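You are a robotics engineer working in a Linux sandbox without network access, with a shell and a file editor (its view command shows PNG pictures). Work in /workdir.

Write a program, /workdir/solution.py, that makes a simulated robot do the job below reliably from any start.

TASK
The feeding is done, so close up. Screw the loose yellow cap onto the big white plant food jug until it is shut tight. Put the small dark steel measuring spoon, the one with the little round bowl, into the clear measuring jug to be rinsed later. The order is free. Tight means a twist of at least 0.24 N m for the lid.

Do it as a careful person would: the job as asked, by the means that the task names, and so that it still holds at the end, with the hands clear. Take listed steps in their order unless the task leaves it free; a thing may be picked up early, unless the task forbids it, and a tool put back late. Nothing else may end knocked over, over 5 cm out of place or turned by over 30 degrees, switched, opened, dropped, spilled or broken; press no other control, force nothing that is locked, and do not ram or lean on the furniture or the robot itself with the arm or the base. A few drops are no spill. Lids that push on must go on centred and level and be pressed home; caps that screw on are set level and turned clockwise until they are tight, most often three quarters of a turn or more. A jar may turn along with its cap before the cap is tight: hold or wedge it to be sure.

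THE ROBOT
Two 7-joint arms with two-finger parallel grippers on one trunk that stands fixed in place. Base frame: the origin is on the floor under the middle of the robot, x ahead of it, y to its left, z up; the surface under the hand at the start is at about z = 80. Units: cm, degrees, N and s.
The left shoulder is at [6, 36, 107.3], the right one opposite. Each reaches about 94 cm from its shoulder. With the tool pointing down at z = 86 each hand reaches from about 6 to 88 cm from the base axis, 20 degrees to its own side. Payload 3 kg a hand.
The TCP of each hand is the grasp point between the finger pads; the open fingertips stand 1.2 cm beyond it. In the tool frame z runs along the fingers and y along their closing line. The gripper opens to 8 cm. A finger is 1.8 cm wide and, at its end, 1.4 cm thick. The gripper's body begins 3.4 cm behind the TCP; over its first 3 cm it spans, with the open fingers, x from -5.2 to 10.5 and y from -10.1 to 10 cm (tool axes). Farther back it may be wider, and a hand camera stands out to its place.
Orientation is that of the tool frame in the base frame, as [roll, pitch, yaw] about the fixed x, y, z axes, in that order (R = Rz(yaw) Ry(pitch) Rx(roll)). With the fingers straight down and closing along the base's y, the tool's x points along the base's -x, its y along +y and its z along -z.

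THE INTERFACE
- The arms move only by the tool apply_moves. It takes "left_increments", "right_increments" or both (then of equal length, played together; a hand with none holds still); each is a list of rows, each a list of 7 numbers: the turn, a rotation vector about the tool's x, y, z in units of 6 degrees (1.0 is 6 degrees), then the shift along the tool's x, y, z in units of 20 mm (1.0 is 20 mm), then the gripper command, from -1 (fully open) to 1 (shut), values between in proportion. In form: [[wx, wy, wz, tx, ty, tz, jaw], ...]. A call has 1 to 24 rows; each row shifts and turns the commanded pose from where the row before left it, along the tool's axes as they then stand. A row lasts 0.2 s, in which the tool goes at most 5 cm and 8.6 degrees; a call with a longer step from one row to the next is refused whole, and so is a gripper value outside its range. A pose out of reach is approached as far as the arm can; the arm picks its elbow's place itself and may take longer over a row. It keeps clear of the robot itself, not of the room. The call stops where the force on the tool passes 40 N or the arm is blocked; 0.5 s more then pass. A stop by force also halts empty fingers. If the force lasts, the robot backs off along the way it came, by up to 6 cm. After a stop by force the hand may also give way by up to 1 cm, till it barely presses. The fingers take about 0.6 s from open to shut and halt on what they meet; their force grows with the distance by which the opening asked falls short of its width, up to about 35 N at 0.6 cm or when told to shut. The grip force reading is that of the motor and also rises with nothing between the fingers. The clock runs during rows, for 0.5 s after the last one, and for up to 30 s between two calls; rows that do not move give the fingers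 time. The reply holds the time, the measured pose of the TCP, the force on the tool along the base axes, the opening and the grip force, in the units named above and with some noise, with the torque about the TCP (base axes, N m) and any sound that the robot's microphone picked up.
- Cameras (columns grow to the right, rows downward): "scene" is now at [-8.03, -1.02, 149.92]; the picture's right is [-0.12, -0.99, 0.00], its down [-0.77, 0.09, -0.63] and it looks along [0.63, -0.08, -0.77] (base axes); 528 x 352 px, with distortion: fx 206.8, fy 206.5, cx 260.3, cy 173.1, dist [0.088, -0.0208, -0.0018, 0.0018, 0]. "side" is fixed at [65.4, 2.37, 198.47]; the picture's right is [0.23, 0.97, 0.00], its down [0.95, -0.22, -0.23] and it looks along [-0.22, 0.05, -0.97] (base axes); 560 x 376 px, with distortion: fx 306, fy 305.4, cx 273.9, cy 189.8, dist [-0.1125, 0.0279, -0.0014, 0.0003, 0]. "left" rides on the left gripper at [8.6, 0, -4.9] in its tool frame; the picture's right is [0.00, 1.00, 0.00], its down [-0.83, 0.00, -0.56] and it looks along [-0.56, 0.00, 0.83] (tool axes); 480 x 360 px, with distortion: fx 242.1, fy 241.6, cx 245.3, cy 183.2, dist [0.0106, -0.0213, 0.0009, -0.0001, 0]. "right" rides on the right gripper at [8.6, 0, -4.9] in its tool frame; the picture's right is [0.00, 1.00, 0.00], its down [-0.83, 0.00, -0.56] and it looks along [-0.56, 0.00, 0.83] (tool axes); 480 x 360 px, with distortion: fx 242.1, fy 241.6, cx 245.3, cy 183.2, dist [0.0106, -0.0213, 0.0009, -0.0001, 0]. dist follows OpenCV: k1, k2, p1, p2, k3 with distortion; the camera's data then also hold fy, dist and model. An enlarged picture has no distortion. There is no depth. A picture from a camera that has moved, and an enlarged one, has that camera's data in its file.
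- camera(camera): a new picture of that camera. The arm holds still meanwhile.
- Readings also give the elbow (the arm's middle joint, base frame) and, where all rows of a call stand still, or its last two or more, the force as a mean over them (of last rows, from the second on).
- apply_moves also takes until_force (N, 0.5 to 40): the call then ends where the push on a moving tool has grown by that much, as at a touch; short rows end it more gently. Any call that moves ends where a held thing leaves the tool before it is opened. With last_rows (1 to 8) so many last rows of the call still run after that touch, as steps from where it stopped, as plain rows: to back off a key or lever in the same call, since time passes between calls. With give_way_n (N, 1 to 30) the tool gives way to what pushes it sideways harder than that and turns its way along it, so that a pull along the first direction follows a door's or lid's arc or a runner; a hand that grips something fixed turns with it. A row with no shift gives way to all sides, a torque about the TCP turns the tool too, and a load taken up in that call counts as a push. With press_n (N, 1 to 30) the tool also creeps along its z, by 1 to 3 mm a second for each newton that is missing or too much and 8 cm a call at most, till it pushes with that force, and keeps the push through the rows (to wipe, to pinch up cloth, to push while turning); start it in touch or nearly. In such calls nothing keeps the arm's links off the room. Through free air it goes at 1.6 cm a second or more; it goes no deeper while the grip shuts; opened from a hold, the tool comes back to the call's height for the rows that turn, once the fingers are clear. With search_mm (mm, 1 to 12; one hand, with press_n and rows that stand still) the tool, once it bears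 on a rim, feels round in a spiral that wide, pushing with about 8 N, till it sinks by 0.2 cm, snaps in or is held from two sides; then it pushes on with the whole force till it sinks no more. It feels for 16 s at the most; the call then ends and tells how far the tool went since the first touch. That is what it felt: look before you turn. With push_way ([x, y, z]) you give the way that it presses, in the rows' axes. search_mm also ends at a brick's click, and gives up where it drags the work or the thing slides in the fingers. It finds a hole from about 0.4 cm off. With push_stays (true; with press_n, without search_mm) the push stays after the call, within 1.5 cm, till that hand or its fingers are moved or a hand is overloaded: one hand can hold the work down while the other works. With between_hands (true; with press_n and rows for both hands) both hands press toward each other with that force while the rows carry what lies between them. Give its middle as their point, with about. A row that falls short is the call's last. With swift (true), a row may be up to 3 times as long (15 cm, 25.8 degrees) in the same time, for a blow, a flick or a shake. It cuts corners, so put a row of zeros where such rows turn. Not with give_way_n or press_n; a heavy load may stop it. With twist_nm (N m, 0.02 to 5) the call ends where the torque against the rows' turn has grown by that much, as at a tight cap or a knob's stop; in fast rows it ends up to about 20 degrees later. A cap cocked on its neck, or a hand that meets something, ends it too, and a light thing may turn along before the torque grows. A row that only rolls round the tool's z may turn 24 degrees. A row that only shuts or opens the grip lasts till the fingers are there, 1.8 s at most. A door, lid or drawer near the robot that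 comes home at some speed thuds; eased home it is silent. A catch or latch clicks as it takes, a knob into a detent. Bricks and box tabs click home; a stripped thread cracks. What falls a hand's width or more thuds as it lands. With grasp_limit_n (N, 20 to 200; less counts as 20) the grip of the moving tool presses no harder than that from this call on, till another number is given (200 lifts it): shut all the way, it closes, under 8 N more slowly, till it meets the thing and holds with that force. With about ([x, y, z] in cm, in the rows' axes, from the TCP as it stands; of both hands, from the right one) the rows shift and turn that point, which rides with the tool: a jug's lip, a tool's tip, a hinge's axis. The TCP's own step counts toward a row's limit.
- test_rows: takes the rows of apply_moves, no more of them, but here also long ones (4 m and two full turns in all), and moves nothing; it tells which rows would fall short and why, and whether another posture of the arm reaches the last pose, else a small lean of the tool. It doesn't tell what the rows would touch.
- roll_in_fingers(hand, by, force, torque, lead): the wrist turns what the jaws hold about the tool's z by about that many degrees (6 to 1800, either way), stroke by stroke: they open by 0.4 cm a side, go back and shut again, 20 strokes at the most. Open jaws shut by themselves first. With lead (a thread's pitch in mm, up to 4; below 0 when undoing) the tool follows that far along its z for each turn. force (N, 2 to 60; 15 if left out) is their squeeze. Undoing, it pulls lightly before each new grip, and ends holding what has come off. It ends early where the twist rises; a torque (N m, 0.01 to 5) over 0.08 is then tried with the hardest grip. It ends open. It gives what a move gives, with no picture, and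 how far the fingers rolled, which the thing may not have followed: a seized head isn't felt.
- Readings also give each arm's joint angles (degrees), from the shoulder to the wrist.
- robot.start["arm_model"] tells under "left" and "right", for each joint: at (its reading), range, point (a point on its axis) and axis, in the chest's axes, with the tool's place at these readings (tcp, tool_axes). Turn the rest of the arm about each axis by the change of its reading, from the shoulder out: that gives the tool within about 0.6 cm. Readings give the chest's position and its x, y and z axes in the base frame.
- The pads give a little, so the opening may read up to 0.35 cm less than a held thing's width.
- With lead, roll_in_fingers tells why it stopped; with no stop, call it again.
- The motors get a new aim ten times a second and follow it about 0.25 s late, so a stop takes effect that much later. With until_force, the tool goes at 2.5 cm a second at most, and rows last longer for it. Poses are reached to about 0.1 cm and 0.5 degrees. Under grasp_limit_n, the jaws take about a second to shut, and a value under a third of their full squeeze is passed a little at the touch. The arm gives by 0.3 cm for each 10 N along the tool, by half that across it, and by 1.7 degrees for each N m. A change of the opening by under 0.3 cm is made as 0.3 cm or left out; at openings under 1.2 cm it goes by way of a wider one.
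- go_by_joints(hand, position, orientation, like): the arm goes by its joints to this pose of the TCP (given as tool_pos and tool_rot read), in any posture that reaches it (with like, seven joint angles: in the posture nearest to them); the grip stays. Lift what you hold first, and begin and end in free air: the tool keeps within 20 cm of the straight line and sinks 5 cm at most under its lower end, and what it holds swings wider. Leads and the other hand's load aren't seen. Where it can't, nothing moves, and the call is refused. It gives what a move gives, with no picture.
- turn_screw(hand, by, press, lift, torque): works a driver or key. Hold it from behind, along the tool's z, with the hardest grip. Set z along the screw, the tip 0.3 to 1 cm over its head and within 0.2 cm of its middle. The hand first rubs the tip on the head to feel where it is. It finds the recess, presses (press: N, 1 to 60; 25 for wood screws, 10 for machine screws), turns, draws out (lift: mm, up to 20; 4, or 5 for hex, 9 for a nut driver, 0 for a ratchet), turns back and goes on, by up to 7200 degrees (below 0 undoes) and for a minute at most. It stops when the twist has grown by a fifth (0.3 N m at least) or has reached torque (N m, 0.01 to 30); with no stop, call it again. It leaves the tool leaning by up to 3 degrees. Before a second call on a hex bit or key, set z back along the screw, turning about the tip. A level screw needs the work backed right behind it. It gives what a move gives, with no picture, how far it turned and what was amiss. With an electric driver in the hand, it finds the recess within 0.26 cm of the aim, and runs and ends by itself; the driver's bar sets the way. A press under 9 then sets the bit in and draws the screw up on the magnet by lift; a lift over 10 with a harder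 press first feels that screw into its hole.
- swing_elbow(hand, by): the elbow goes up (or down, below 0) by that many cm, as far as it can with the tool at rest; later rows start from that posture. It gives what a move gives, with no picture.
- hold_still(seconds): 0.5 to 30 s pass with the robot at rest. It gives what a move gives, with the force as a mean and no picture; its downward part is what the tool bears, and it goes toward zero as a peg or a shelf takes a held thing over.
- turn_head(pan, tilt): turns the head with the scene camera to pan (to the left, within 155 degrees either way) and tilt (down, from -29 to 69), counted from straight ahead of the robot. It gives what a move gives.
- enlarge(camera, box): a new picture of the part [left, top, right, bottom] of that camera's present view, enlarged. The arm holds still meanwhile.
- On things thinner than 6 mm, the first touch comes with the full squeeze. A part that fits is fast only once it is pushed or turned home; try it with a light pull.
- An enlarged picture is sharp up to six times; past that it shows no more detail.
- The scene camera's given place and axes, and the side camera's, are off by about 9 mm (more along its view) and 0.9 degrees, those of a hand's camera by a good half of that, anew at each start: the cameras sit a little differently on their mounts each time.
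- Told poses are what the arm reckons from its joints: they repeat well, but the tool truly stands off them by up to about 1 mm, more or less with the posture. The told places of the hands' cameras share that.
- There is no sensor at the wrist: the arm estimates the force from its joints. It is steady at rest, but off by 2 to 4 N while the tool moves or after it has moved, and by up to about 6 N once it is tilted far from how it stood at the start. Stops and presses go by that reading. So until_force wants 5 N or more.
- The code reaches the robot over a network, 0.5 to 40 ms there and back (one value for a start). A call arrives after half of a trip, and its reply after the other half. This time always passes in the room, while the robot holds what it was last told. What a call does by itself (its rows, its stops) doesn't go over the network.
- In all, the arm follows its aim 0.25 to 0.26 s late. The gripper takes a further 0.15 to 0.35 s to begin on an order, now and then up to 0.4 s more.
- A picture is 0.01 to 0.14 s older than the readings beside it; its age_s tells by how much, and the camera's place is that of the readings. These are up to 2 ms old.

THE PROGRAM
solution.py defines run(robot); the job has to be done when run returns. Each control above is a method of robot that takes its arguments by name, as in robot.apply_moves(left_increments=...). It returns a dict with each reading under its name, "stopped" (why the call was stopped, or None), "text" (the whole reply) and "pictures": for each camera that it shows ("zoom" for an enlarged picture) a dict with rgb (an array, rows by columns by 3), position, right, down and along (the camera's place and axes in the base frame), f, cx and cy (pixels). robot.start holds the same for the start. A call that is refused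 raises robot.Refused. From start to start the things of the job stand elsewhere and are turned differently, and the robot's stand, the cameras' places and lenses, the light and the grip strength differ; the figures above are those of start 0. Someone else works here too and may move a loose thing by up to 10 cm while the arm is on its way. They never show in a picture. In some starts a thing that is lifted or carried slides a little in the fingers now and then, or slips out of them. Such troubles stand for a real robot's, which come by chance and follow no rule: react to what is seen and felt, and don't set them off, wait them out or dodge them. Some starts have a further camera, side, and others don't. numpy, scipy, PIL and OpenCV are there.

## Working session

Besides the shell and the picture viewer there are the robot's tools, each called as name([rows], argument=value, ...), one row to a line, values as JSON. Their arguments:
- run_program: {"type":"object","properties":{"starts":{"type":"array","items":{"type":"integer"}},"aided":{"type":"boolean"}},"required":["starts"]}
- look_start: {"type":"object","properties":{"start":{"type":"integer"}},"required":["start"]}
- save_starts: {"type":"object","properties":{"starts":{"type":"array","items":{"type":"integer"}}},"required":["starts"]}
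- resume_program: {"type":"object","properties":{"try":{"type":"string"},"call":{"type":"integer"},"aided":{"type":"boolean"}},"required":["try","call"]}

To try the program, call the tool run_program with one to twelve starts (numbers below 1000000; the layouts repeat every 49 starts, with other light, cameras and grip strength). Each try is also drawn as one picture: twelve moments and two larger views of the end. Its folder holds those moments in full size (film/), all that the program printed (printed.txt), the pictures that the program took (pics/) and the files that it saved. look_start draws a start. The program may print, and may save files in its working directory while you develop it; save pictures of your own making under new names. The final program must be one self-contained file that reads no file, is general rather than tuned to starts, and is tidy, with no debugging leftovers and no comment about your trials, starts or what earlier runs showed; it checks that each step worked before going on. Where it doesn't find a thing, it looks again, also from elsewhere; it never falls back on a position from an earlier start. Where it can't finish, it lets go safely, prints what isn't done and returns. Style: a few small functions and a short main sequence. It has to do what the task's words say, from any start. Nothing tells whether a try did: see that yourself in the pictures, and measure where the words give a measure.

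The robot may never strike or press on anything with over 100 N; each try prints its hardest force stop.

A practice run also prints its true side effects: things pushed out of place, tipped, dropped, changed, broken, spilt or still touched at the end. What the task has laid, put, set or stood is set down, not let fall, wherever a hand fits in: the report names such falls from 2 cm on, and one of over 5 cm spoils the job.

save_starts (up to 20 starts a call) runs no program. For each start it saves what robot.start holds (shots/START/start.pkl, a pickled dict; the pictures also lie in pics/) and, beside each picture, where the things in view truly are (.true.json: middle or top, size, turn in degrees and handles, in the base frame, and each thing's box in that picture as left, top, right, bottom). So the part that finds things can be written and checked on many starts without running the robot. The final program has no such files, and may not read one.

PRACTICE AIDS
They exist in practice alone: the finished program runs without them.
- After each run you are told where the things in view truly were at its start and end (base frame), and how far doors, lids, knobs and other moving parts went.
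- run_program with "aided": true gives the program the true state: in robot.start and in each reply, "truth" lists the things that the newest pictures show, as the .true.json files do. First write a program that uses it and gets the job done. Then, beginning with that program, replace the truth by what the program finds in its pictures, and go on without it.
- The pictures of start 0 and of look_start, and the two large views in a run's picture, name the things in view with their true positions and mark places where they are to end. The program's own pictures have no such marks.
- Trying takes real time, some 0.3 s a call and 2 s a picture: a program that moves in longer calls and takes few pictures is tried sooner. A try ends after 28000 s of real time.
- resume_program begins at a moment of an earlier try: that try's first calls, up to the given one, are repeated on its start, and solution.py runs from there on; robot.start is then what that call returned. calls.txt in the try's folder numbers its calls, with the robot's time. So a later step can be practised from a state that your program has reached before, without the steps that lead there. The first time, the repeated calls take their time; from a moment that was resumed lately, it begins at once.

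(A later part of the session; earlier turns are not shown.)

```bash
cd /workdir && cat dev/debug.py dev/build.sh dev/buildp.sh dev/probe.py dev/show.py dev/sum.sh dev/world.py dev/t17.py; ls dev runs shots | head -120
```

```text
import pickle as _pickle
import traceback as _traceback
_LOG, _TRUTH = [], {}
np.set_printoptions(precision=2, suppress=True, linewidth=200)
_NAMES = {'cap': 'lid', 'jug': 'plant food jug', 'neck': 'plant food jug', 'beaker': 'measuring jug', 'spoon': 'measuring spoon'}


def _write(text):
    with open('notes.txt', 'a') as f:
        f.write(text + '\n')


def note(*things):
    extra = ''
    if things[0] == 'find' and things[2] is not None and _NAMES[things[1]] in _TRUTH:
        t = _TRUTH[_NAMES[things[1]]]
        c = np.array(t['centre'], float)
        if things[1] == 'spoon': c = c + 4.1 * direction(t['yaw'])
        if things[1] == 'beaker': c = c - 1.5 * direction(t['yaw'])
        extra = f" ERR {things[2][:2] - c[:2]} yaw {t['yaw']}"
    _write('    ' + ' '.join(f'{t:.2f}' if isinstance(t, (float, np.floating)) else str(t) for t in things) + extra)


class _Spy:
    def __init__(self, robot):
        self._robot, self.start, self.Refused, self._n = robot, robot.start, robot.Refused, 0
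        self._truth(robot.start)

    def _truth(self, reply):
        for t in reply.get('truth') or []:
            old = _TRUTH.get(t['name'])
            if t['name'] in _NAMES.values() and (old is None or np.abs(np.subtract(old['centre'], t['centre'])).max() > 0.25 or abs(old['yaw'] - t['yaw']) > 1.5 or abs(old['tilt'] - t['tilt']) > 1.5):
                _write(f"    TRUTH {t['name']} {t['centre']} yaw {t['yaw']} tilt {t['tilt']}")
                _TRUTH[t['name']] = t
            elif t['name'] in _NAMES.values():
                old['centre'] = t['centre']

    def __getattr__(self, name):
        def call(**k):
            self._n += 1
            try:
                r = getattr(self._robot, name)(**k)
            except self.Refused as e:
                _write(f'{self._n} {name} REFUSED {e}')
                raise
            who = '<'.join(f.name for f in _traceback.extract_stack()[-2:-7:-1] if f.name not in ('call', 'rows', '<genexpr>', 'run', '_run'))
            h = k.get('hand') or ('left' if 'left_increments' in k else 'right' if 'right_increments' in k else None)
            text = f'{self._n} {name} {who}'
            if h:
                heard = [l for l in r['text'].splitlines() if l.startswith('heard')]
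                text += f" t={r['time']} {h} {r[h + '_tool_pos']} {r[h + '_tool_rot']} w={r[h + '_width']} F={r[h + '_force']} T={r[h + '_wrist_torque']} {r['stopped'] or ''} {heard or ''}"
            _write(text)
            self._truth(r)
            if r.get('pictures'):
                _LOG.append((self._n, who, k, r['pictures'], r.get('truth'), dict(_LAST)))
            elif 'left_tool_pos' in r:
                _LAST.update({a: b for a, b in r.items() if a.startswith(('left_', 'right_'))})
            return r
        return call


_LAST = {}
_run = run


def run(robot):
    try:
        _run(_Spy(robot))
    except Exception:
        print(_traceback.format_exc()[-900:])
    finally:
        _pickle.dump(({k: v for k, v in robot.start.items()}, _LOG), open('log.pkl', 'wb'))
cd /workdir && cat dev/main.py dev/debug.py > solution.py && python3 -c "import ast;ast.parse(open('solution.py').read())"
cd /workdir; cat dev/main.py $1 | python3 -c "
import sys; s=sys.stdin.read(); a=s.index('def run(robot):'); b=s.index('def note(*a)'); print(s[:a]+s[b:])" > solution.py


def note(*a): pass
np.set_printoptions(precision=2, suppress=True, linewidth=200)


def run(robot):
    bench = Bench(robot)
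    out = open('notes.txt', 'w')
    bench.park()
    robot.turn_head(pan=0, tilt=48)
    T = {t['name']: t for t in robot.camera(camera='scene')['truth']}
    def update(arm, held):
        for t in arm.reply['truth']:
            old = T.get(t['name'])
            if old and t['name'] not in (held, 'bottle cap') and 'centre' in t and np.abs(np.subtract(old['centre'], t['centre'])).max() > 0.5:
                print(' MOVED', arm.reply['time'], t['name'], old['centre'], t['centre'], t.get('yaw'), t.get('tilt'), 'tcp', arm.pose()[0], file=out)
            T[t['name']] = t
    bench.places['jug'] = np.r_[T['plant food jug']['centre'][:2], T['plant food jug']['yaw']]
    bench.places['beaker'] = np.r_[np.add(T['measuring jug']['centre'][:2], [0, 1.5]), 270]
    m = np.array(T['measuring jug']['centre'])
    for t in next(bench.hand_views(m + [-17, -11.5, -6])) and bench.robot.camera(camera=bench.by_distance(m + [-17, -11.5, -6])[0].name)['truth']: T[t['name']] = t
    for name in ['lid'] * 3 + ['measuring spoon'] * 2:
        try:
            for _ in range(2):
                t = T[name]
                if name == 'lid':
                    if 20 < t['tilt'] < 160 or t['centre'][2] < 80: raise Trouble('on its side or off')
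                    bench.places['cap'] = np.r_[t['centre'][:2], 0]
                    arm, grasp = choose(cap_grasps(bench), bench.room, 3)
                else:
                    bench.places['spoon'] = np.r_[(t['centre'] + 4.1 * direction(t['yaw']))[:2], t['yaw']]
                    arm, grasp = choose(spoon_grasps(bench), bench.room, 1.5)
                arm.grip(8 if name == 'lid' else 4)
                if np.linalg.norm(arm.pose()[0] - grasp.position) > 9: bench.travel(arm, grasp.moved(6 * UP))
                update(arm, None)
                if T[name]['centre'] == t['centre']: break
            arm.move(grasp.moved(0.05 * UP), 1); update(arm, None)
            robot.camera(camera=arm.name); arm.grip(0); update(arm, name)
            t0 = arm.reply['time']
            def offset():
                p, R = arm.pose(); return (T[name]['centre'] - p) @ R
            o, tilt = offset(), T[name]['tilt']
            print('pick', name, t0, o, file=out)
            for h in (2, 4, 6, 9, 13, 18, 24, 18, 12, 6, 0.5):
                stop = arm.slide(grasp.moved(h * UP), 1.5); update(arm, name)
                if stop or name in [t['name'] for t in arm.reply['truth']] and (np.abs(offset() - o).max() > 0.2 or abs(T[name]['tilt'] - tilt) > 2):
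                    print('  ', 'LOST' if stop else 'SLID', f"after {arm.reply['time'] - t0:.1f} s at h {arm.pose()[0][2] - grasp.position[2]:.1f}", offset() - o, 'tilt', T[name]['tilt'], arm.read('width'), file=out)
                    o, tilt = offset(), T[name]['tilt']
                if stop: break
            arm.grip(8 if name == 'lid' else 4); arm.rows(np.zeros((5, 6))); update(arm, name)
            if stop: print('   lies', T[name]['centre'], T[name]['yaw'], T[name]['tilt'], file=out)
            arm.move(arm.posture().moved(6 * UP)); T.update({t['name']: t for t in robot.camera(camera=arm.name)['truth']})
        except (Trouble, robot.Refused) as e:
            print('trouble', e, file=out)
    bench.park(); robot.camera(camera='scene'); out.close()
import sys,pickle,cv2,numpy as np
# show.py cols width run:n,n,n run:n ...
cols,W=int(sys.argv[1]),int(sys.argv[2]); ims=[]
for a in sys.argv[3:]:
    r,ns=a.split(':'); st,L=pickle.load(open(f'/workdir/runs/{r.replace("/","_start")}/log.pkl','rb'))
    for n,who,k,P,tr,last in L:
        if (ns[0].isdigit() and str(n) in ns.split(',')) or (not ns[0].isdigit() and any(x in who for x in ns.split(','))):
            im=list(P.values())[0]['rgb'][...,::-1]; H=W*3//4; s=min(W/im.shape[1],H/im.shape[0]); im=cv2.resize(im,None,fx=s,fy=s,interpolation=cv2.INTER_CUBIC if s>1 else cv2.INTER_AREA)
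            c=np.zeros((H,W,3),np.uint8); c[:im.shape[0],:im.shape[1]]=im[:H,:W]; cv2.putText(c,f'{r}:{n}',(4,14),0,.5,(0,0,255),1); ims.append(c)
while len(ims)%cols: ims.append(ims[0]*0)
cv2.imwrite('/workdir/dev/a.png',np.vstack([np.hstack(ims[i:i+cols]) for i in range(0,len(ims),cols)]))
# sum.sh run  : short account of each try
for d in /workdir/runs/$1_start*; do echo "== $(basename $d)"; grep -E "$2" $d/notes.txt | cut -c1-${3:-200}; done
import json,glob,numpy as np
from scipy.spatial.transform import Rotation as Rot
def truth(s):
    th={}
    for f in glob.glob(f'shots/{s}/pics/*.true.json'):
        for t in json.load(open(f))['things']: th[t['name']]=t
    j=np.array(th['plant food jug']['centre'][:2]); m=np.array(th['measuring jug']['centre'][:2])
    return dict(jug=j,jyaw=th['plant food jug']['yaw'],meas=m+[0,1.5],cap=m+[-17.1,-11.5],spoon=m+[18.9,-15.9],shift=m-[62.1,26.5])
def box(P,c,half,R,r=0):
    q=np.abs((P-c)@R)-(np.array(half)-r); return np.linalg.norm(np.maximum(q,0),axis=1)+np.minimum(q.max(1),0)-r
def cyl(P,c,r,top):
    q=np.c_[np.linalg.norm(P[:,:2]-c,axis=1)-r,P[:,2]-top]; return np.linalg.norm(np.maximum(q,0),axis=1)+np.minimum(q.max(1),0)
def Rz(a): return Rot.from_euler('z',a,degrees=True).as_matrix()
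def clear(B,t):
    P=B[:,:3]; sh=np.r_[t['shift'],0]
    d=dict(jug=np.minimum(box(P,np.r_[t['jug'],88],[8.5,5.9,16.5],Rz(t['jyaw']),2),cyl(P,t['jug'],2.4,108)),
      meas=np.minimum(cyl(P,t['meas'],6.3,94.7),box(P,np.r_[t['meas']-[0,7],86],[1,3.2,7.7],np.eye(3))),
      pouch=box(P,np.array([75.9,-2.2,85.4])+sh+5*np.array([.857*.68,-.515*.68,.73]),[7.6,2.6,10],Rot.from_euler('xz',[-43,-121],degrees=True).as_matrix(),1),
      bag=cyl(P,np.array([42.9,63.6])+sh[:2],19,104.6), table=P[:,2]-80)
    return {k:round(float((v-B[:,3]).min()),1) for k,v in d.items()}
import sys,time,pickle,types; sys.path.insert(0,'dev')
import main; from main import *; import world
last=[None]
def note(*a): last[0]=a
main.note=note
d=pickle.load(open('shots/0/start.pkl','rb')); b=Bench(types.SimpleNamespace(start=d))
for s in range(49):
    t=world.truth(s); b.places={'jug':np.r_[t['jug'],t['jyaw']],'beaker':np.r_[t['meas'],270],'cap':np.r_[t['cap'],0],'spoon':np.r_[t['spoon']+4.1*direction(-25)[:2],-25]}
    out=f'{s}'; t0=time.time()
    for f,am in ((spoon_grasps,1.5),(cap_grasps,3)):
        try:
            a,p=choose(f(b),b.room,am); c,r=a.balls(a.solve(p)); w=world.clear(np.c_[c,r],t)
            out+=f' | {a.name} h{p.heading:.0f} l{p.lean} room {last[0][2]:.1f} pouch {w["pouch"]} bag {w["bag"]}'
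        except Trouble: out+=' | NONE'
    if s in (0,4,7,8,18,29,34,36,40,41,46,48): print(out,round(time.time()-t0,1))
dev:
a.png
b.png
base.py
build.sh
buildp.sh
debug.py
fing.pkl
kin.py
main.py
main_v1.py
mont.py
motion.py
probe.py
see.py
sheet.py
show.py
sum.sh
summ.py
t1.py
t10.py
t11.py
t12.py
t13.py
t14.py
t15.py
t16.py
t17.py
t18.py
t19.py
t2.py
t20.py
t21.py
t22.py
t23.py
t24.py
t3.py
t4.py
t5.py
t6.py
t7.py
t8.py
t9.py
world.py

runs:
004_start0
005_start0
006_start11
007_start11
008_start11
009_start11
010_start11
011_start11
012_start11
013_start11
014_start1
014_start12
014_start18
014_start36
014_start4
014_start42
014_start43
014_start46
014_start48
014_start7
014_start8
014_start9
015_start1
015_start11
015_start5
016_start1
016_start2
016_start3
016_start4
016_start5
016_start6
016_start7
016_start8
017_start49
017_start52
017_start53
017_start55
017_start56
017_start58
017_start59
017_start60
017_start61
017_start62
017_start63
017_start64
018_start64
019_start59
020_start59
020_start64
020_start65
020_start66
020_start68
020_start69
020_start7
020_start70
020_start72
020_start73
020_start74
020_start76
021_start59
021_start64
022_start65
022_start66
022_start68
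022_start69
022_start70
022_start72
022_start73
022_start74
022_start76
022_start77
022_start79
022_start80
```

View /workdir/start0/pics/000_scene.png

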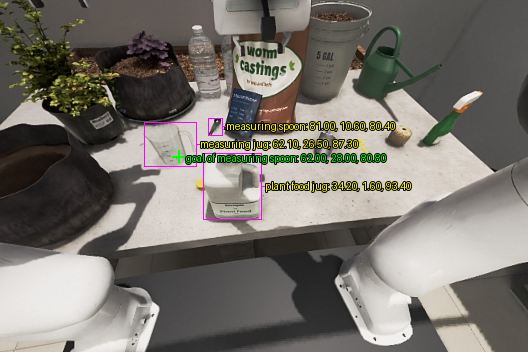

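```bash
cd /workdir && ls runs/022_start80 runs/022_start80/pics | head -60; cat runs/022_start80/notes.txt; python3 - <<'E'
import cv2,numpy as np
fs=['022_start80/pics/057_right','022_start80/pics/080_right','022_start80/pics/038_right','022_start66/pics/075_right','022_start66/pics/058_right','022_start66/pics/062_right']
ims=[cv2.imread(f'/workdir/runs/{f}.png') for f in fs]
cv2.imwrite('/workdir/dev/a.png',np.vstack([np.hstack(ims[:3]),np.hstack(ims[3:])]))
E
```

```text
runs/022_start80:
calls.txt
film
film.png
notes.txt
pics
printed.txt
solution.py

runs/022_start80/pics:
000_left.json
000_left.png
000_right.json
000_right.png
000_scene.json
000_scene.png
000_side.json
000_side.png
005_scene.json
005_scene.png
007_left.json
007_left.png
008_left.json
008_left.png
016_right.json
016_right.png
032_right.json
032_right.png
038_right.json
038_right.png
057_right.json
057_right.png
061_right.json
061_right.png
080_right.json
080_right.png
089_left.json
089_left.png
108_left.json
108_left.png
112_left.json
112_left.png
131_left.json
131_left.png
134_scene.json
134_scene.png
pick lid 21.3 [-0.02  0.07  0.54]
   LOST after 9.0 s at h 18.0 [-3.4   9.85 17.66] tilt 173 3.76
   lies [34.0, 18.3, 81.1] 161.0 180
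pick lid 45.1 [-0.07  0.    0.45]
pick lid 67.7 [0.04 0.01 0.59]
   SLID after 11.5 s at h 6.0 [ 0.2  -0.06 -0.01] tilt 180 4.64
pick measuring spoon 98.9 [-3.65  0.03  1.79]
   SLID after 9.1 s at h 18.1 [-0.23  0.03  0.13] tilt 8 1.82
pick measuring spoon 120.3 [-3.68  0.02  1.76]
```

View /workdir/dev/a.png

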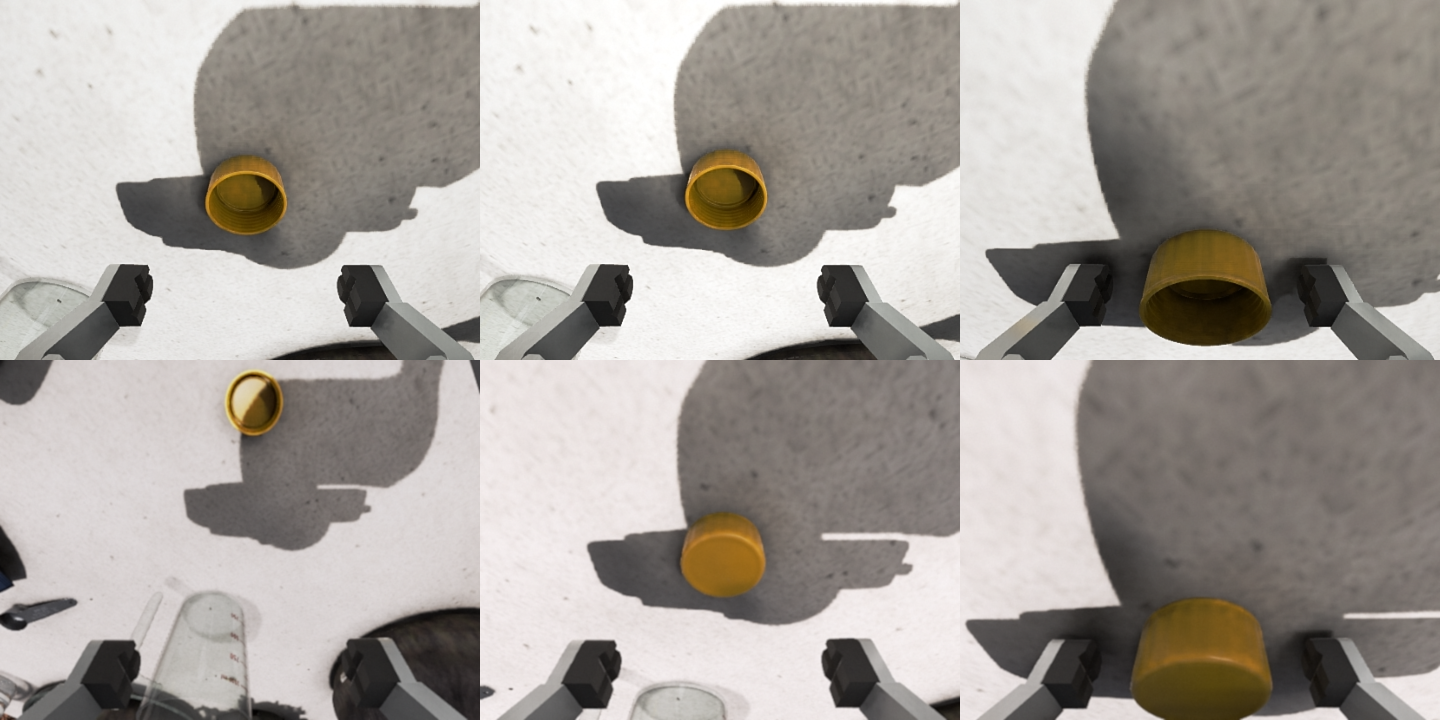

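```bash
cd /workdir && grep -v "^    move" runs/017_start55/notes.txt | cut -c1-210 | sed -e 's/ F=.*T=\[[^]]*\]//' | head -110
```

```text
    TRUTH plant food jug [30.5, -6.3, 93.4] yaw -68.0 tilt 0
    TRUTH measuring spoon [76.0, 5.6, 80.4] yaw -25.0 tilt 10
    TRUTH measuring jug [57.1, 21.5, 87.3] yaw -90.0 tilt 1
1 go_by_joints go<travel<park<lookouts t=3.3 left [35.97, 50.0, 135.06] [-179.8, -19.8, 179.9] w=8.0  
2 go_by_joints go<travel<park<lookouts t=5.2 right [36.0, -50.04, 135.03] [-179.9, -19.8, 179.9] w=8.0  
3 turn_head lookouts<survey<pick_up_spoon<rinse_spoon<attempt
4 camera head_view<lookouts<survey<pick_up_spoon<rinse_spoon
5 enlarge head_view<lookouts<survey<pick_up_spoon<rinse_spoon
    find jug [ 31.18  -7.24 112.  ] 0.45 ERR [ 0.68 -0.94] yaw -68.0
    find beaker [ 59.2   22.35 272.  ] 0.29 ERR [ 2.1  -0.65] yaw -90.0
    find spoon [ 82.49   3.15 336.5 ] 0.45 ERR [ 2.77 -0.72] yaw -25.0
6 go_by_joints go<travel<hand_views<inspect t=10.6 right [32.87, -5.29, 120.02] [-179.6, -26.0, -131.4] w=8.0  
    TRUTH lid [40.0, 10.0, 81.1] yaw -90.0 tilt 0
7 camera view<hand_views<inspect<pick_up_spoon<rinse_spoon
    find neck [30.58 -6.55  0.  ] 0.58 ERR [ 0.08 -0.25] yaw -68.0
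8 go_by_joints go<travel<park<travel t=13.5 right [35.95, -49.97, 135.05] [-180.0, -19.9, -179.7] w=8.0  
9 go_by_joints go<travel<hand_views<inspect t=16.2 left [59.98, 22.28, 120.02] [-179.8, -26.1, 165.6] w=8.0  
10 camera view<hand_views<inspect<pick_up_spoon<rinse_spoon
    find beaker [ 56.97  22.96 268.  ] 0.42 ERR [-0.13 -0.04] yaw -90.0
11 go_by_joints go<travel<hand_views<inspect t=18.8 left [59.37, 13.06, 119.97] [180.0, 5.0, 157.0] w=8.0  
12 camera view<hand_views<inspect<pick_up_spoon<rinse_spoon
    find spoon [ 79.22   4.02 335.75] 0.47 ERR [-0.49  0.15] yaw -25.0
    choose ('left', Posture(position=array([71.93,  7.31, 81.45]), heading=np.float64(335.75), lean=10)) 2.06
13 go_by_joints go<travel<pick_up_spoon<rinse_spoon t=20.5 left [71.97, 7.29, 105.94] [-180.0, 10.0, 155.7] w=8.0  
14 apply_moves slide<move t=22.7 left [71.94, 7.3, 90.45] [-179.9, 10.1, 155.7] w=8.0  
15 camera view<confirm<pick_up_spoon<rinse_spoon<attempt
    find spoon [ 79.7    3.85 335.25] 0.43 ERR [-0.01 -0.01] yaw -25.0
16 apply_moves grip<pick_up_spoon<rinse_spoon t=24.1 left [71.94, 7.31, 90.44] [-179.9, 10.1, 155.7] w=4.0  
17 apply_moves slide<move t=25.5 left [72.43, 7.22, 83.99] [-179.9, 9.9, 155.3] w=4.0  
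18 apply_moves slide<touch t=28.3 left [72.44, 7.21, 81.27] [-179.9, 9.9, 155.3] w=4.0 stopped in row 11 (left hand): the force on the tool changed by as much as was aske
    touch 81.27
19 apply_moves slide<move t=29.1 left [72.39, 7.19, 81.38] [179.4, 10.1, 155.1] w=4.0  
20 apply_moves grip<pick_up_spoon<rinse_spoon t=30.4 left [72.37, 7.25, 81.38] [179.6, 10.1, 155.1] w=1.82  
    width 1.82
21 camera view<pick_up_spoon<rinse_spoon<attempt
22 apply_moves slide<move t=33.0 left [72.49, 7.13, 90.44] [-179.8, 9.8, 155.2] w=1.82  
    TRUTH measuring spoon [76.1, 5.5, 89.5] yaw -24.0 tilt 10
23 camera view<pick_up_spoon<rinse_spoon<attempt
24 apply_moves slide<move t=34.8 left [72.42, 7.2, 106.05] [-179.8, 9.8, 155.3] w=1.82  
    TRUTH measuring spoon [76.0, 5.5, 105.1] yaw -24.0 tilt 10
25 go_by_joints go<travel<hand_views<inspect t=36.9 left [57.88, 22.79, 119.96] [179.7, -25.9, 165.9] w=1.82  
    TRUTH measuring spoon [60.4, 22.2, 116.8] yaw -13.0 tilt 26
26 camera view<hand_views<inspect<put_spoon_in_beaker<rinse_spoon
    find beaker [ 56.99  22.86 272.  ] 0.45 ERR [-0.11 -0.14] yaw -90.0
    choose ('left', Posture(position=array([55.07, 24.47, 99.5 ]), heading=np.float64(-39.92508082151529), lean=-48)) 3.70
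27 go_by_joints go<travel<put_spoon_in_beaker<rinse_spoon t=38.3 left [55.04, 24.4, 107.53] [-179.8, -58.0, 139.8] w=1.82  
    TRUTH measuring spoon [55.5, 24.1, 103.5] yaw -39.0 tilt 58
28 camera head_view<put_spoon_in_beaker<rinse_spoon<attempt
29 enlarge head_view<put_spoon_in_beaker<rinse_spoon<attempt
30 apply_moves slide<move t=39.7 left [55.09, 24.52, 100.39] [-179.8, -58.0, 139.9] w=1.82  
    TRUTH measuring spoon [55.5, 24.2, 96.4] yaw -39.0 tilt 58
31 apply_moves slide<put_spoon_in_beaker t=42.3 left [55.18, 24.51, 95.54] [179.7, -47.8, 140.3] w=1.82  
    TRUTH measuring spoon [56.1, 23.7, 91.7] yaw -39.0 tilt 48
32 camera view<put_spoon_in_beaker<rinse_spoon<attempt
33 camera head_view<put_spoon_in_beaker<rinse_spoon<attempt
34 enlarge head_view<put_spoon_in_beaker<rinse_spoon<attempt
35 apply_moves grip<put_spoon_in_beaker<rinse_spoon t=43.6 left [55.18, 24.5, 95.55] [179.8, -47.8, 140.3] w=3.02  
    TRUTH measuring spoon [56.1, 24.2, 85.1] yaw -44.0 tilt 46
36 apply_moves slide<move t=45.3 left [55.05, 24.42, 107.57] [179.7, -48.2, 140.3] w=3.02  
37 apply_moves grip<put_spoon_in_beaker<rinse_spoon t=46.9 left [55.05, 24.42, 107.54] [179.7, -48.3, 140.3] w=8.0  
38 go_by_joints go<travel<hand_views<rinse_spoon t=48.0 left [56.98, 22.87, 120.01] [179.9, -26.0, 165.5] w=8.0  
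39 camera view<hand_views<rinse_spoon<attempt
40 go_by_joints go<travel<park<rinse_spoon t=50.6 left [36.09, 50.0, 135.0] [-179.9, -19.9, 179.9] w=8.0  
41 camera head_view<rinse_spoon<attempt
42 enlarge head_view<rinse_spoon<attempt
43 turn_head lookouts<survey<pick_up_cap<close_jug<attempt
44 camera head_view<lookouts<survey<pick_up_cap<close_jug
45 enlarge head_view<lookouts<survey<pick_up_cap<close_jug
    find jug [ 31.18  -7.24 112.  ] 0.46 ERR [ 0.68 -0.94] yaw -68.0
    find cap [41.34  9.23  0.  ] 0.63 ERR [ 1.34 -0.77] yaw -90.0
46 go_by_joints go<travel<hand_views<inspect t=55.5 right [32.83, -5.28, 119.99] [-179.7, -26.1, -131.1] w=8.0  
47 camera view<hand_views<inspect<pick_up_cap<close_jug
    find neck [30.57 -6.59  0.  ] 0.58 ERR [ 0.07 -0.29] yaw -68.0
48 go_by_joints go<travel<park<travel t=58.3 right [35.97, -50.0, 135.04] [179.9, -19.9, -179.7] w=8.0  
49 go_by_joints go<travel<hand_views<inspect t=61.4 left [40.67, 9.81, 120.06] [-180.0, -25.8, 143.1] w=8.0  
50 camera view<hand_views<inspect<pick_up_cap<close_jug
    find cap [39.75 10.11  0.  ] 0.45 ERR [-0.25  0.11] yaw -90.0
    choose ('right', Posture(position=array([39.75, 10.11, 81.6 ]), heading=np.float64(188.81450419282027), lean=20)) 3.11
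51 go_by_joints go<travel<park<travel t=65.4 left [36.0, 50.06, 135.01] [-179.9, -20.1, 179.9] w=8.0  
52 go_by_joints go<travel<pick_up_cap<close_jug t=68.9 right [39.72, 10.15, 105.99] [-179.9, 20.1, 9.2] w=8.0  
53 apply_moves slide<move t=71.3 right [39.82, 10.04, 88.71] [180.0, 19.9, 8.5] w=8.0  
54 camera view<confirm<pick_up_cap<close_jug<attempt
    find cap [40.13 10.04  0.  ] 0.45 ERR [0.13 0.04] yaw -90.0
55 apply_moves slide<move t=72.5 right [40.1, 10.01, 84.53] [179.9, 20.0, 8.6] w=8.0  
56 apply_moves slide<touch t=75.0 right [40.16, 9.99, 81.69] [179.9, 20.0, 9.1] w=8.0  
57 apply_moves grip<pick_up_cap<close_jug t=76.9 right [40.15, 10.0, 81.69] [179.9, 20.0, 9.1] w=4.7  
    width 4.70
58 camera view<pick_up_cap<close_jug<attempt
59 apply_moves slide<move t=78.9 right [40.17, 9.99, 88.63] [179.9, 19.9, 8.5] w=4.7  
    TRUTH lid [40.0, 10.0, 88.0] yaw -91.0 tilt 0
    choose ('right', Posture(position=array([ 30.57,  -6.59, 112.8 ]), heading=np.float64(50.14560576406538), lean=20)) 4.30
60 apply_moves slide<move t=80.6 right [40.13, 9.97, 106.0] [179.8, 20.0, 8.5] w=4.7  
    TRUTH lid [40.0, 10.0, 105.4] yaw -91.0 tilt 0
61 go_by_joints go<travel<set_cap_on_neck<close_jug t=84.7 right [33.77, -2.74, 114.78] [-179.8, -22.0, -129.6] w=4.7  
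    TRUTH lid [33.6, -3.0, 114.2] yaw 134.0 tilt 42
62 camera view<confirm<set_cap_on_neck<close_jug<attempt
    find neck [30.57 -6.42  0.  ] 0.57 ERR [ 0.07 -0.12] yaw -68.0
63 apply_moves slide<move t=86.8 right [30.54, -6.45, 110.32] [179.9, 20.2, -130.1] w=4.7  
    TRUTH lid [30.6, -6.3, 109.7] yaw 131.0 tilt 0
64 camera view<set_cap_on_neck<close_jug<attempt
65 apply_moves slide<touch t=89.1 right [30.54, -6.38, 108.48] [179.9, 20.1, -130.0] w=4.7 stopped in row 9 (right hand): the force on the tool changed by as much as wa
    TRUTH lid [30.6, -6.3, 107.9] yaw 131.0 tilt 0
    seat 108.48
66 camera view<set_cap_on_neck<close_jug<attempt
67 apply_moves set_cap_on_neck<close_jug<attempt t=93.0 right [30.4, -6.42, 106.93] [179.9, 20.1, -130.1] w=4.7 stopped in row 3 (right hand): it sank and bears again
    TRUTH lid [30.5, -6.3, 106.3] yaw 131.0 tilt 0
    search ['the right tool went since the first touch: [-0.15, -0.04, -1.55]', 'stopped in row 3 (right hand): it sank and bears again, or is held from two sides; the commanded pose is now the measured one']
68 camera view<set_cap_on_neck<close_jug<attempt
69 apply_moves grip<set_cap_on_neck<close_jug t=94.4 right [30.4, -6.42, 106.93] [179.9, 20.1, -130.1] w=6.5  
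70 apply_moves slide<move t=95.5 right [30.37, -6.46, 106.88] [-179.7, 0.1, -130.0] w=6.5  
```

```bash
cd /workdir && sh dev/sum.sh 017 "find neck|roll |seat " 330
```

```text
== 017_start49
    find neck [34.25  1.63  0.  ] 0.55 ERR [0.05 0.03] yaw -97.0
== 017_start52
    find neck [26.71 -0.56  0.  ] 0.59 ERR [-0.29 -0.06] yaw 169.0
== 017_start53
    find neck [ 46.45 -20.92   0.  ] 0.55 ERR [-0.15 -0.02] yaw -10.0
== 017_start55
    find neck [30.58 -6.55  0.  ] 0.58 ERR [ 0.08 -0.25] yaw -68.0
    find neck [30.57 -6.59  0.  ] 0.58 ERR [ 0.07 -0.29] yaw -68.0
    find neck [30.57 -6.42  0.  ] 0.57 ERR [ 0.07 -0.12] yaw -68.0
    seat 108.48
    roll ['fingers rolled: 256.0', 'strokes: 4', 'stopped: the twist at the wrist rose to the torque asked for'] Posture(position=array([ 30.49,  -6.31, 106.54]), heading=np.float64(14.399650932909067), lean=np.float64(-0.10000121847524664))
== 017_start56
    find neck [43.22  0.04  0.  ] 0.51 ERR [ 0.02 -0.26] yaw -27.0
    find neck [43.22  0.02  0.  ] 0.51 ERR [ 0.02 -0.28] yaw -27.0
    find neck [43.22  0.18  0.  ] 0.51 ERR [ 0.02 -0.12] yaw -27.0
    seat 106.90
    roll ['fingers rolled: 270.0', 'strokes: 4', 'stopped: the twist at the wrist rose to the torque asked for'] Posture(position=array([ 43.08,   0.17, 106.57]), heading=np.float64(-95.10314156394104), lean=np.float64(0.6000164475368138))
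== 017_start58
    find neck [ 37.65 -34.27   0.  ] 0.59 ERR [-0.05  0.03] yaw 168.0
    find neck [ 37.64 -34.25   0.  ] 0.58 ERR [-0.06  0.05] yaw 168.0
    find neck [ 37.67 -34.33   0.  ] 0.52 ERR [-0.03 -0.03] yaw 168.0
    seat 108.30
    roll ['fingers rolled: 256.0', 'strokes: 4', 'stopped: the twist at the wrist rose to the torque asked for'] Posture(position=array([ 37.67, -34.31, 106.43]), heading=np.float64(-32.19999999999999), lean=np.float64(-3.2709210914621255e-18))
== 017_start59
    find neck [42.08 -8.91  0.  ] 0.55 ERR [-0.02 -0.11] yaw 151.0
    find neck [42.09 -8.92  0.  ] 0.56 ERR [-0.01 -0.12] yaw 151.0
    find neck [41.98 -8.8   0.  ] 0.51 ERR [-0.12 -0.  ] yaw 151.0
== 017_start60
    find neck [ 36.27 -15.66   0.  ] 0.59 ERR [-0.13  0.14] yaw 156.0
== 017_start61
    find neck [ 34.49 -24.8    0.  ] 0.55 ERR [-0.11  0.1 ] yaw -70.0
== 017_start62
    find neck [ 37.9  -29.29   0.  ] 0.54 ERR [-0.4  -0.19] yaw -127.0
== 017_start63
    find neck [36.04 -9.42  0.  ] 0.55 ERR [-0.16 -0.12] yaw 111.0
    find neck [36.12 -9.43  0.  ] 0.56 ERR [-0.08 -0.13] yaw 111.0
    find neck [36.25 -9.26  0.  ] 0.50 ERR [0.05 0.04] yaw 111.0
    seat 106.85
    roll ['fingers rolled: 260.0', 'strokes: 4', 'stopped: the twist at the wrist rose to the torque asked for'] Posture(position=array([ 36.23,  -9.32, 106.57]), heading=np.float64(-92.90069812673862), lean=np.float64(-0.40000121840287034))
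== 017_start64
    find neck [51.8  -5.79  0.  ] 0.51 ERR [-0.1   0.21] yaw 64.0
    find neck [51.81 -5.82  0.  ] 0.49 ERR [-0.09  0.18] yaw 64.0
    find neck [51.8  -5.82  0.  ] 0.50 ERR [-0.1   0.18] yaw 64.0
    find neck [51.79 -5.79  0.  ] 0.48 ERR [-0.11  0.21] yaw 64.0
    find neck [52.01 -5.88  0.  ] 0.52 ERR [0.11 0.12] yaw 64.0
    seat 106.84
    roll ['fingers rolled: 222.0', 'strokes: 4', 'stopped: the twist at the wrist rose to the torque asked for'] Posture(position=array([ 51.98,  -5.97, 106.57]), heading=np.float64(3.298952795005631), lean=np.float64(-0.2000054831358241))
```

```bash
cd /workdir && python3 - <<'E'
import json,glob
th={}
for f in glob.glob('shots/0/pics/*.true.json'):
    for t in json.load(open(f))['things']: th[t['name']]=t
for n,t in th.items(): print(n,{k:v for k,v in t.items() if k not in('name','box')})
E
cat runs/017_start55/printed.txt | tail -5; ls /tmp/B.pkl
```

```text
plant food jug {'centre': [34.2, 1.6, 93.4], 'size': [17.0, 11.8, 26.8], 'yaw': -97.0, 'tilt': 0, 'foot_top_z': [80.0, 106.8], 'handles': [[33.4, -5.3, 97.1]]}
measuring spoon {'centre': [81.0, 10.6, 80.4], 'size': [12.2, 3.9, 1.9], 'yaw': -25.0, 'tilt': 10, 'foot_top_z': [78.4, 82.5]}
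measuring jug {'centre': [62.1, 26.5, 87.3], 'size': [17.3, 12.0, 14.5], 'yaw': -90.0, 'tilt': 1, 'foot_top_z': [80.0, 94.7], 'handles': [[62.1, 18.5, 88.0]]}
/tmp/B.pkl
```

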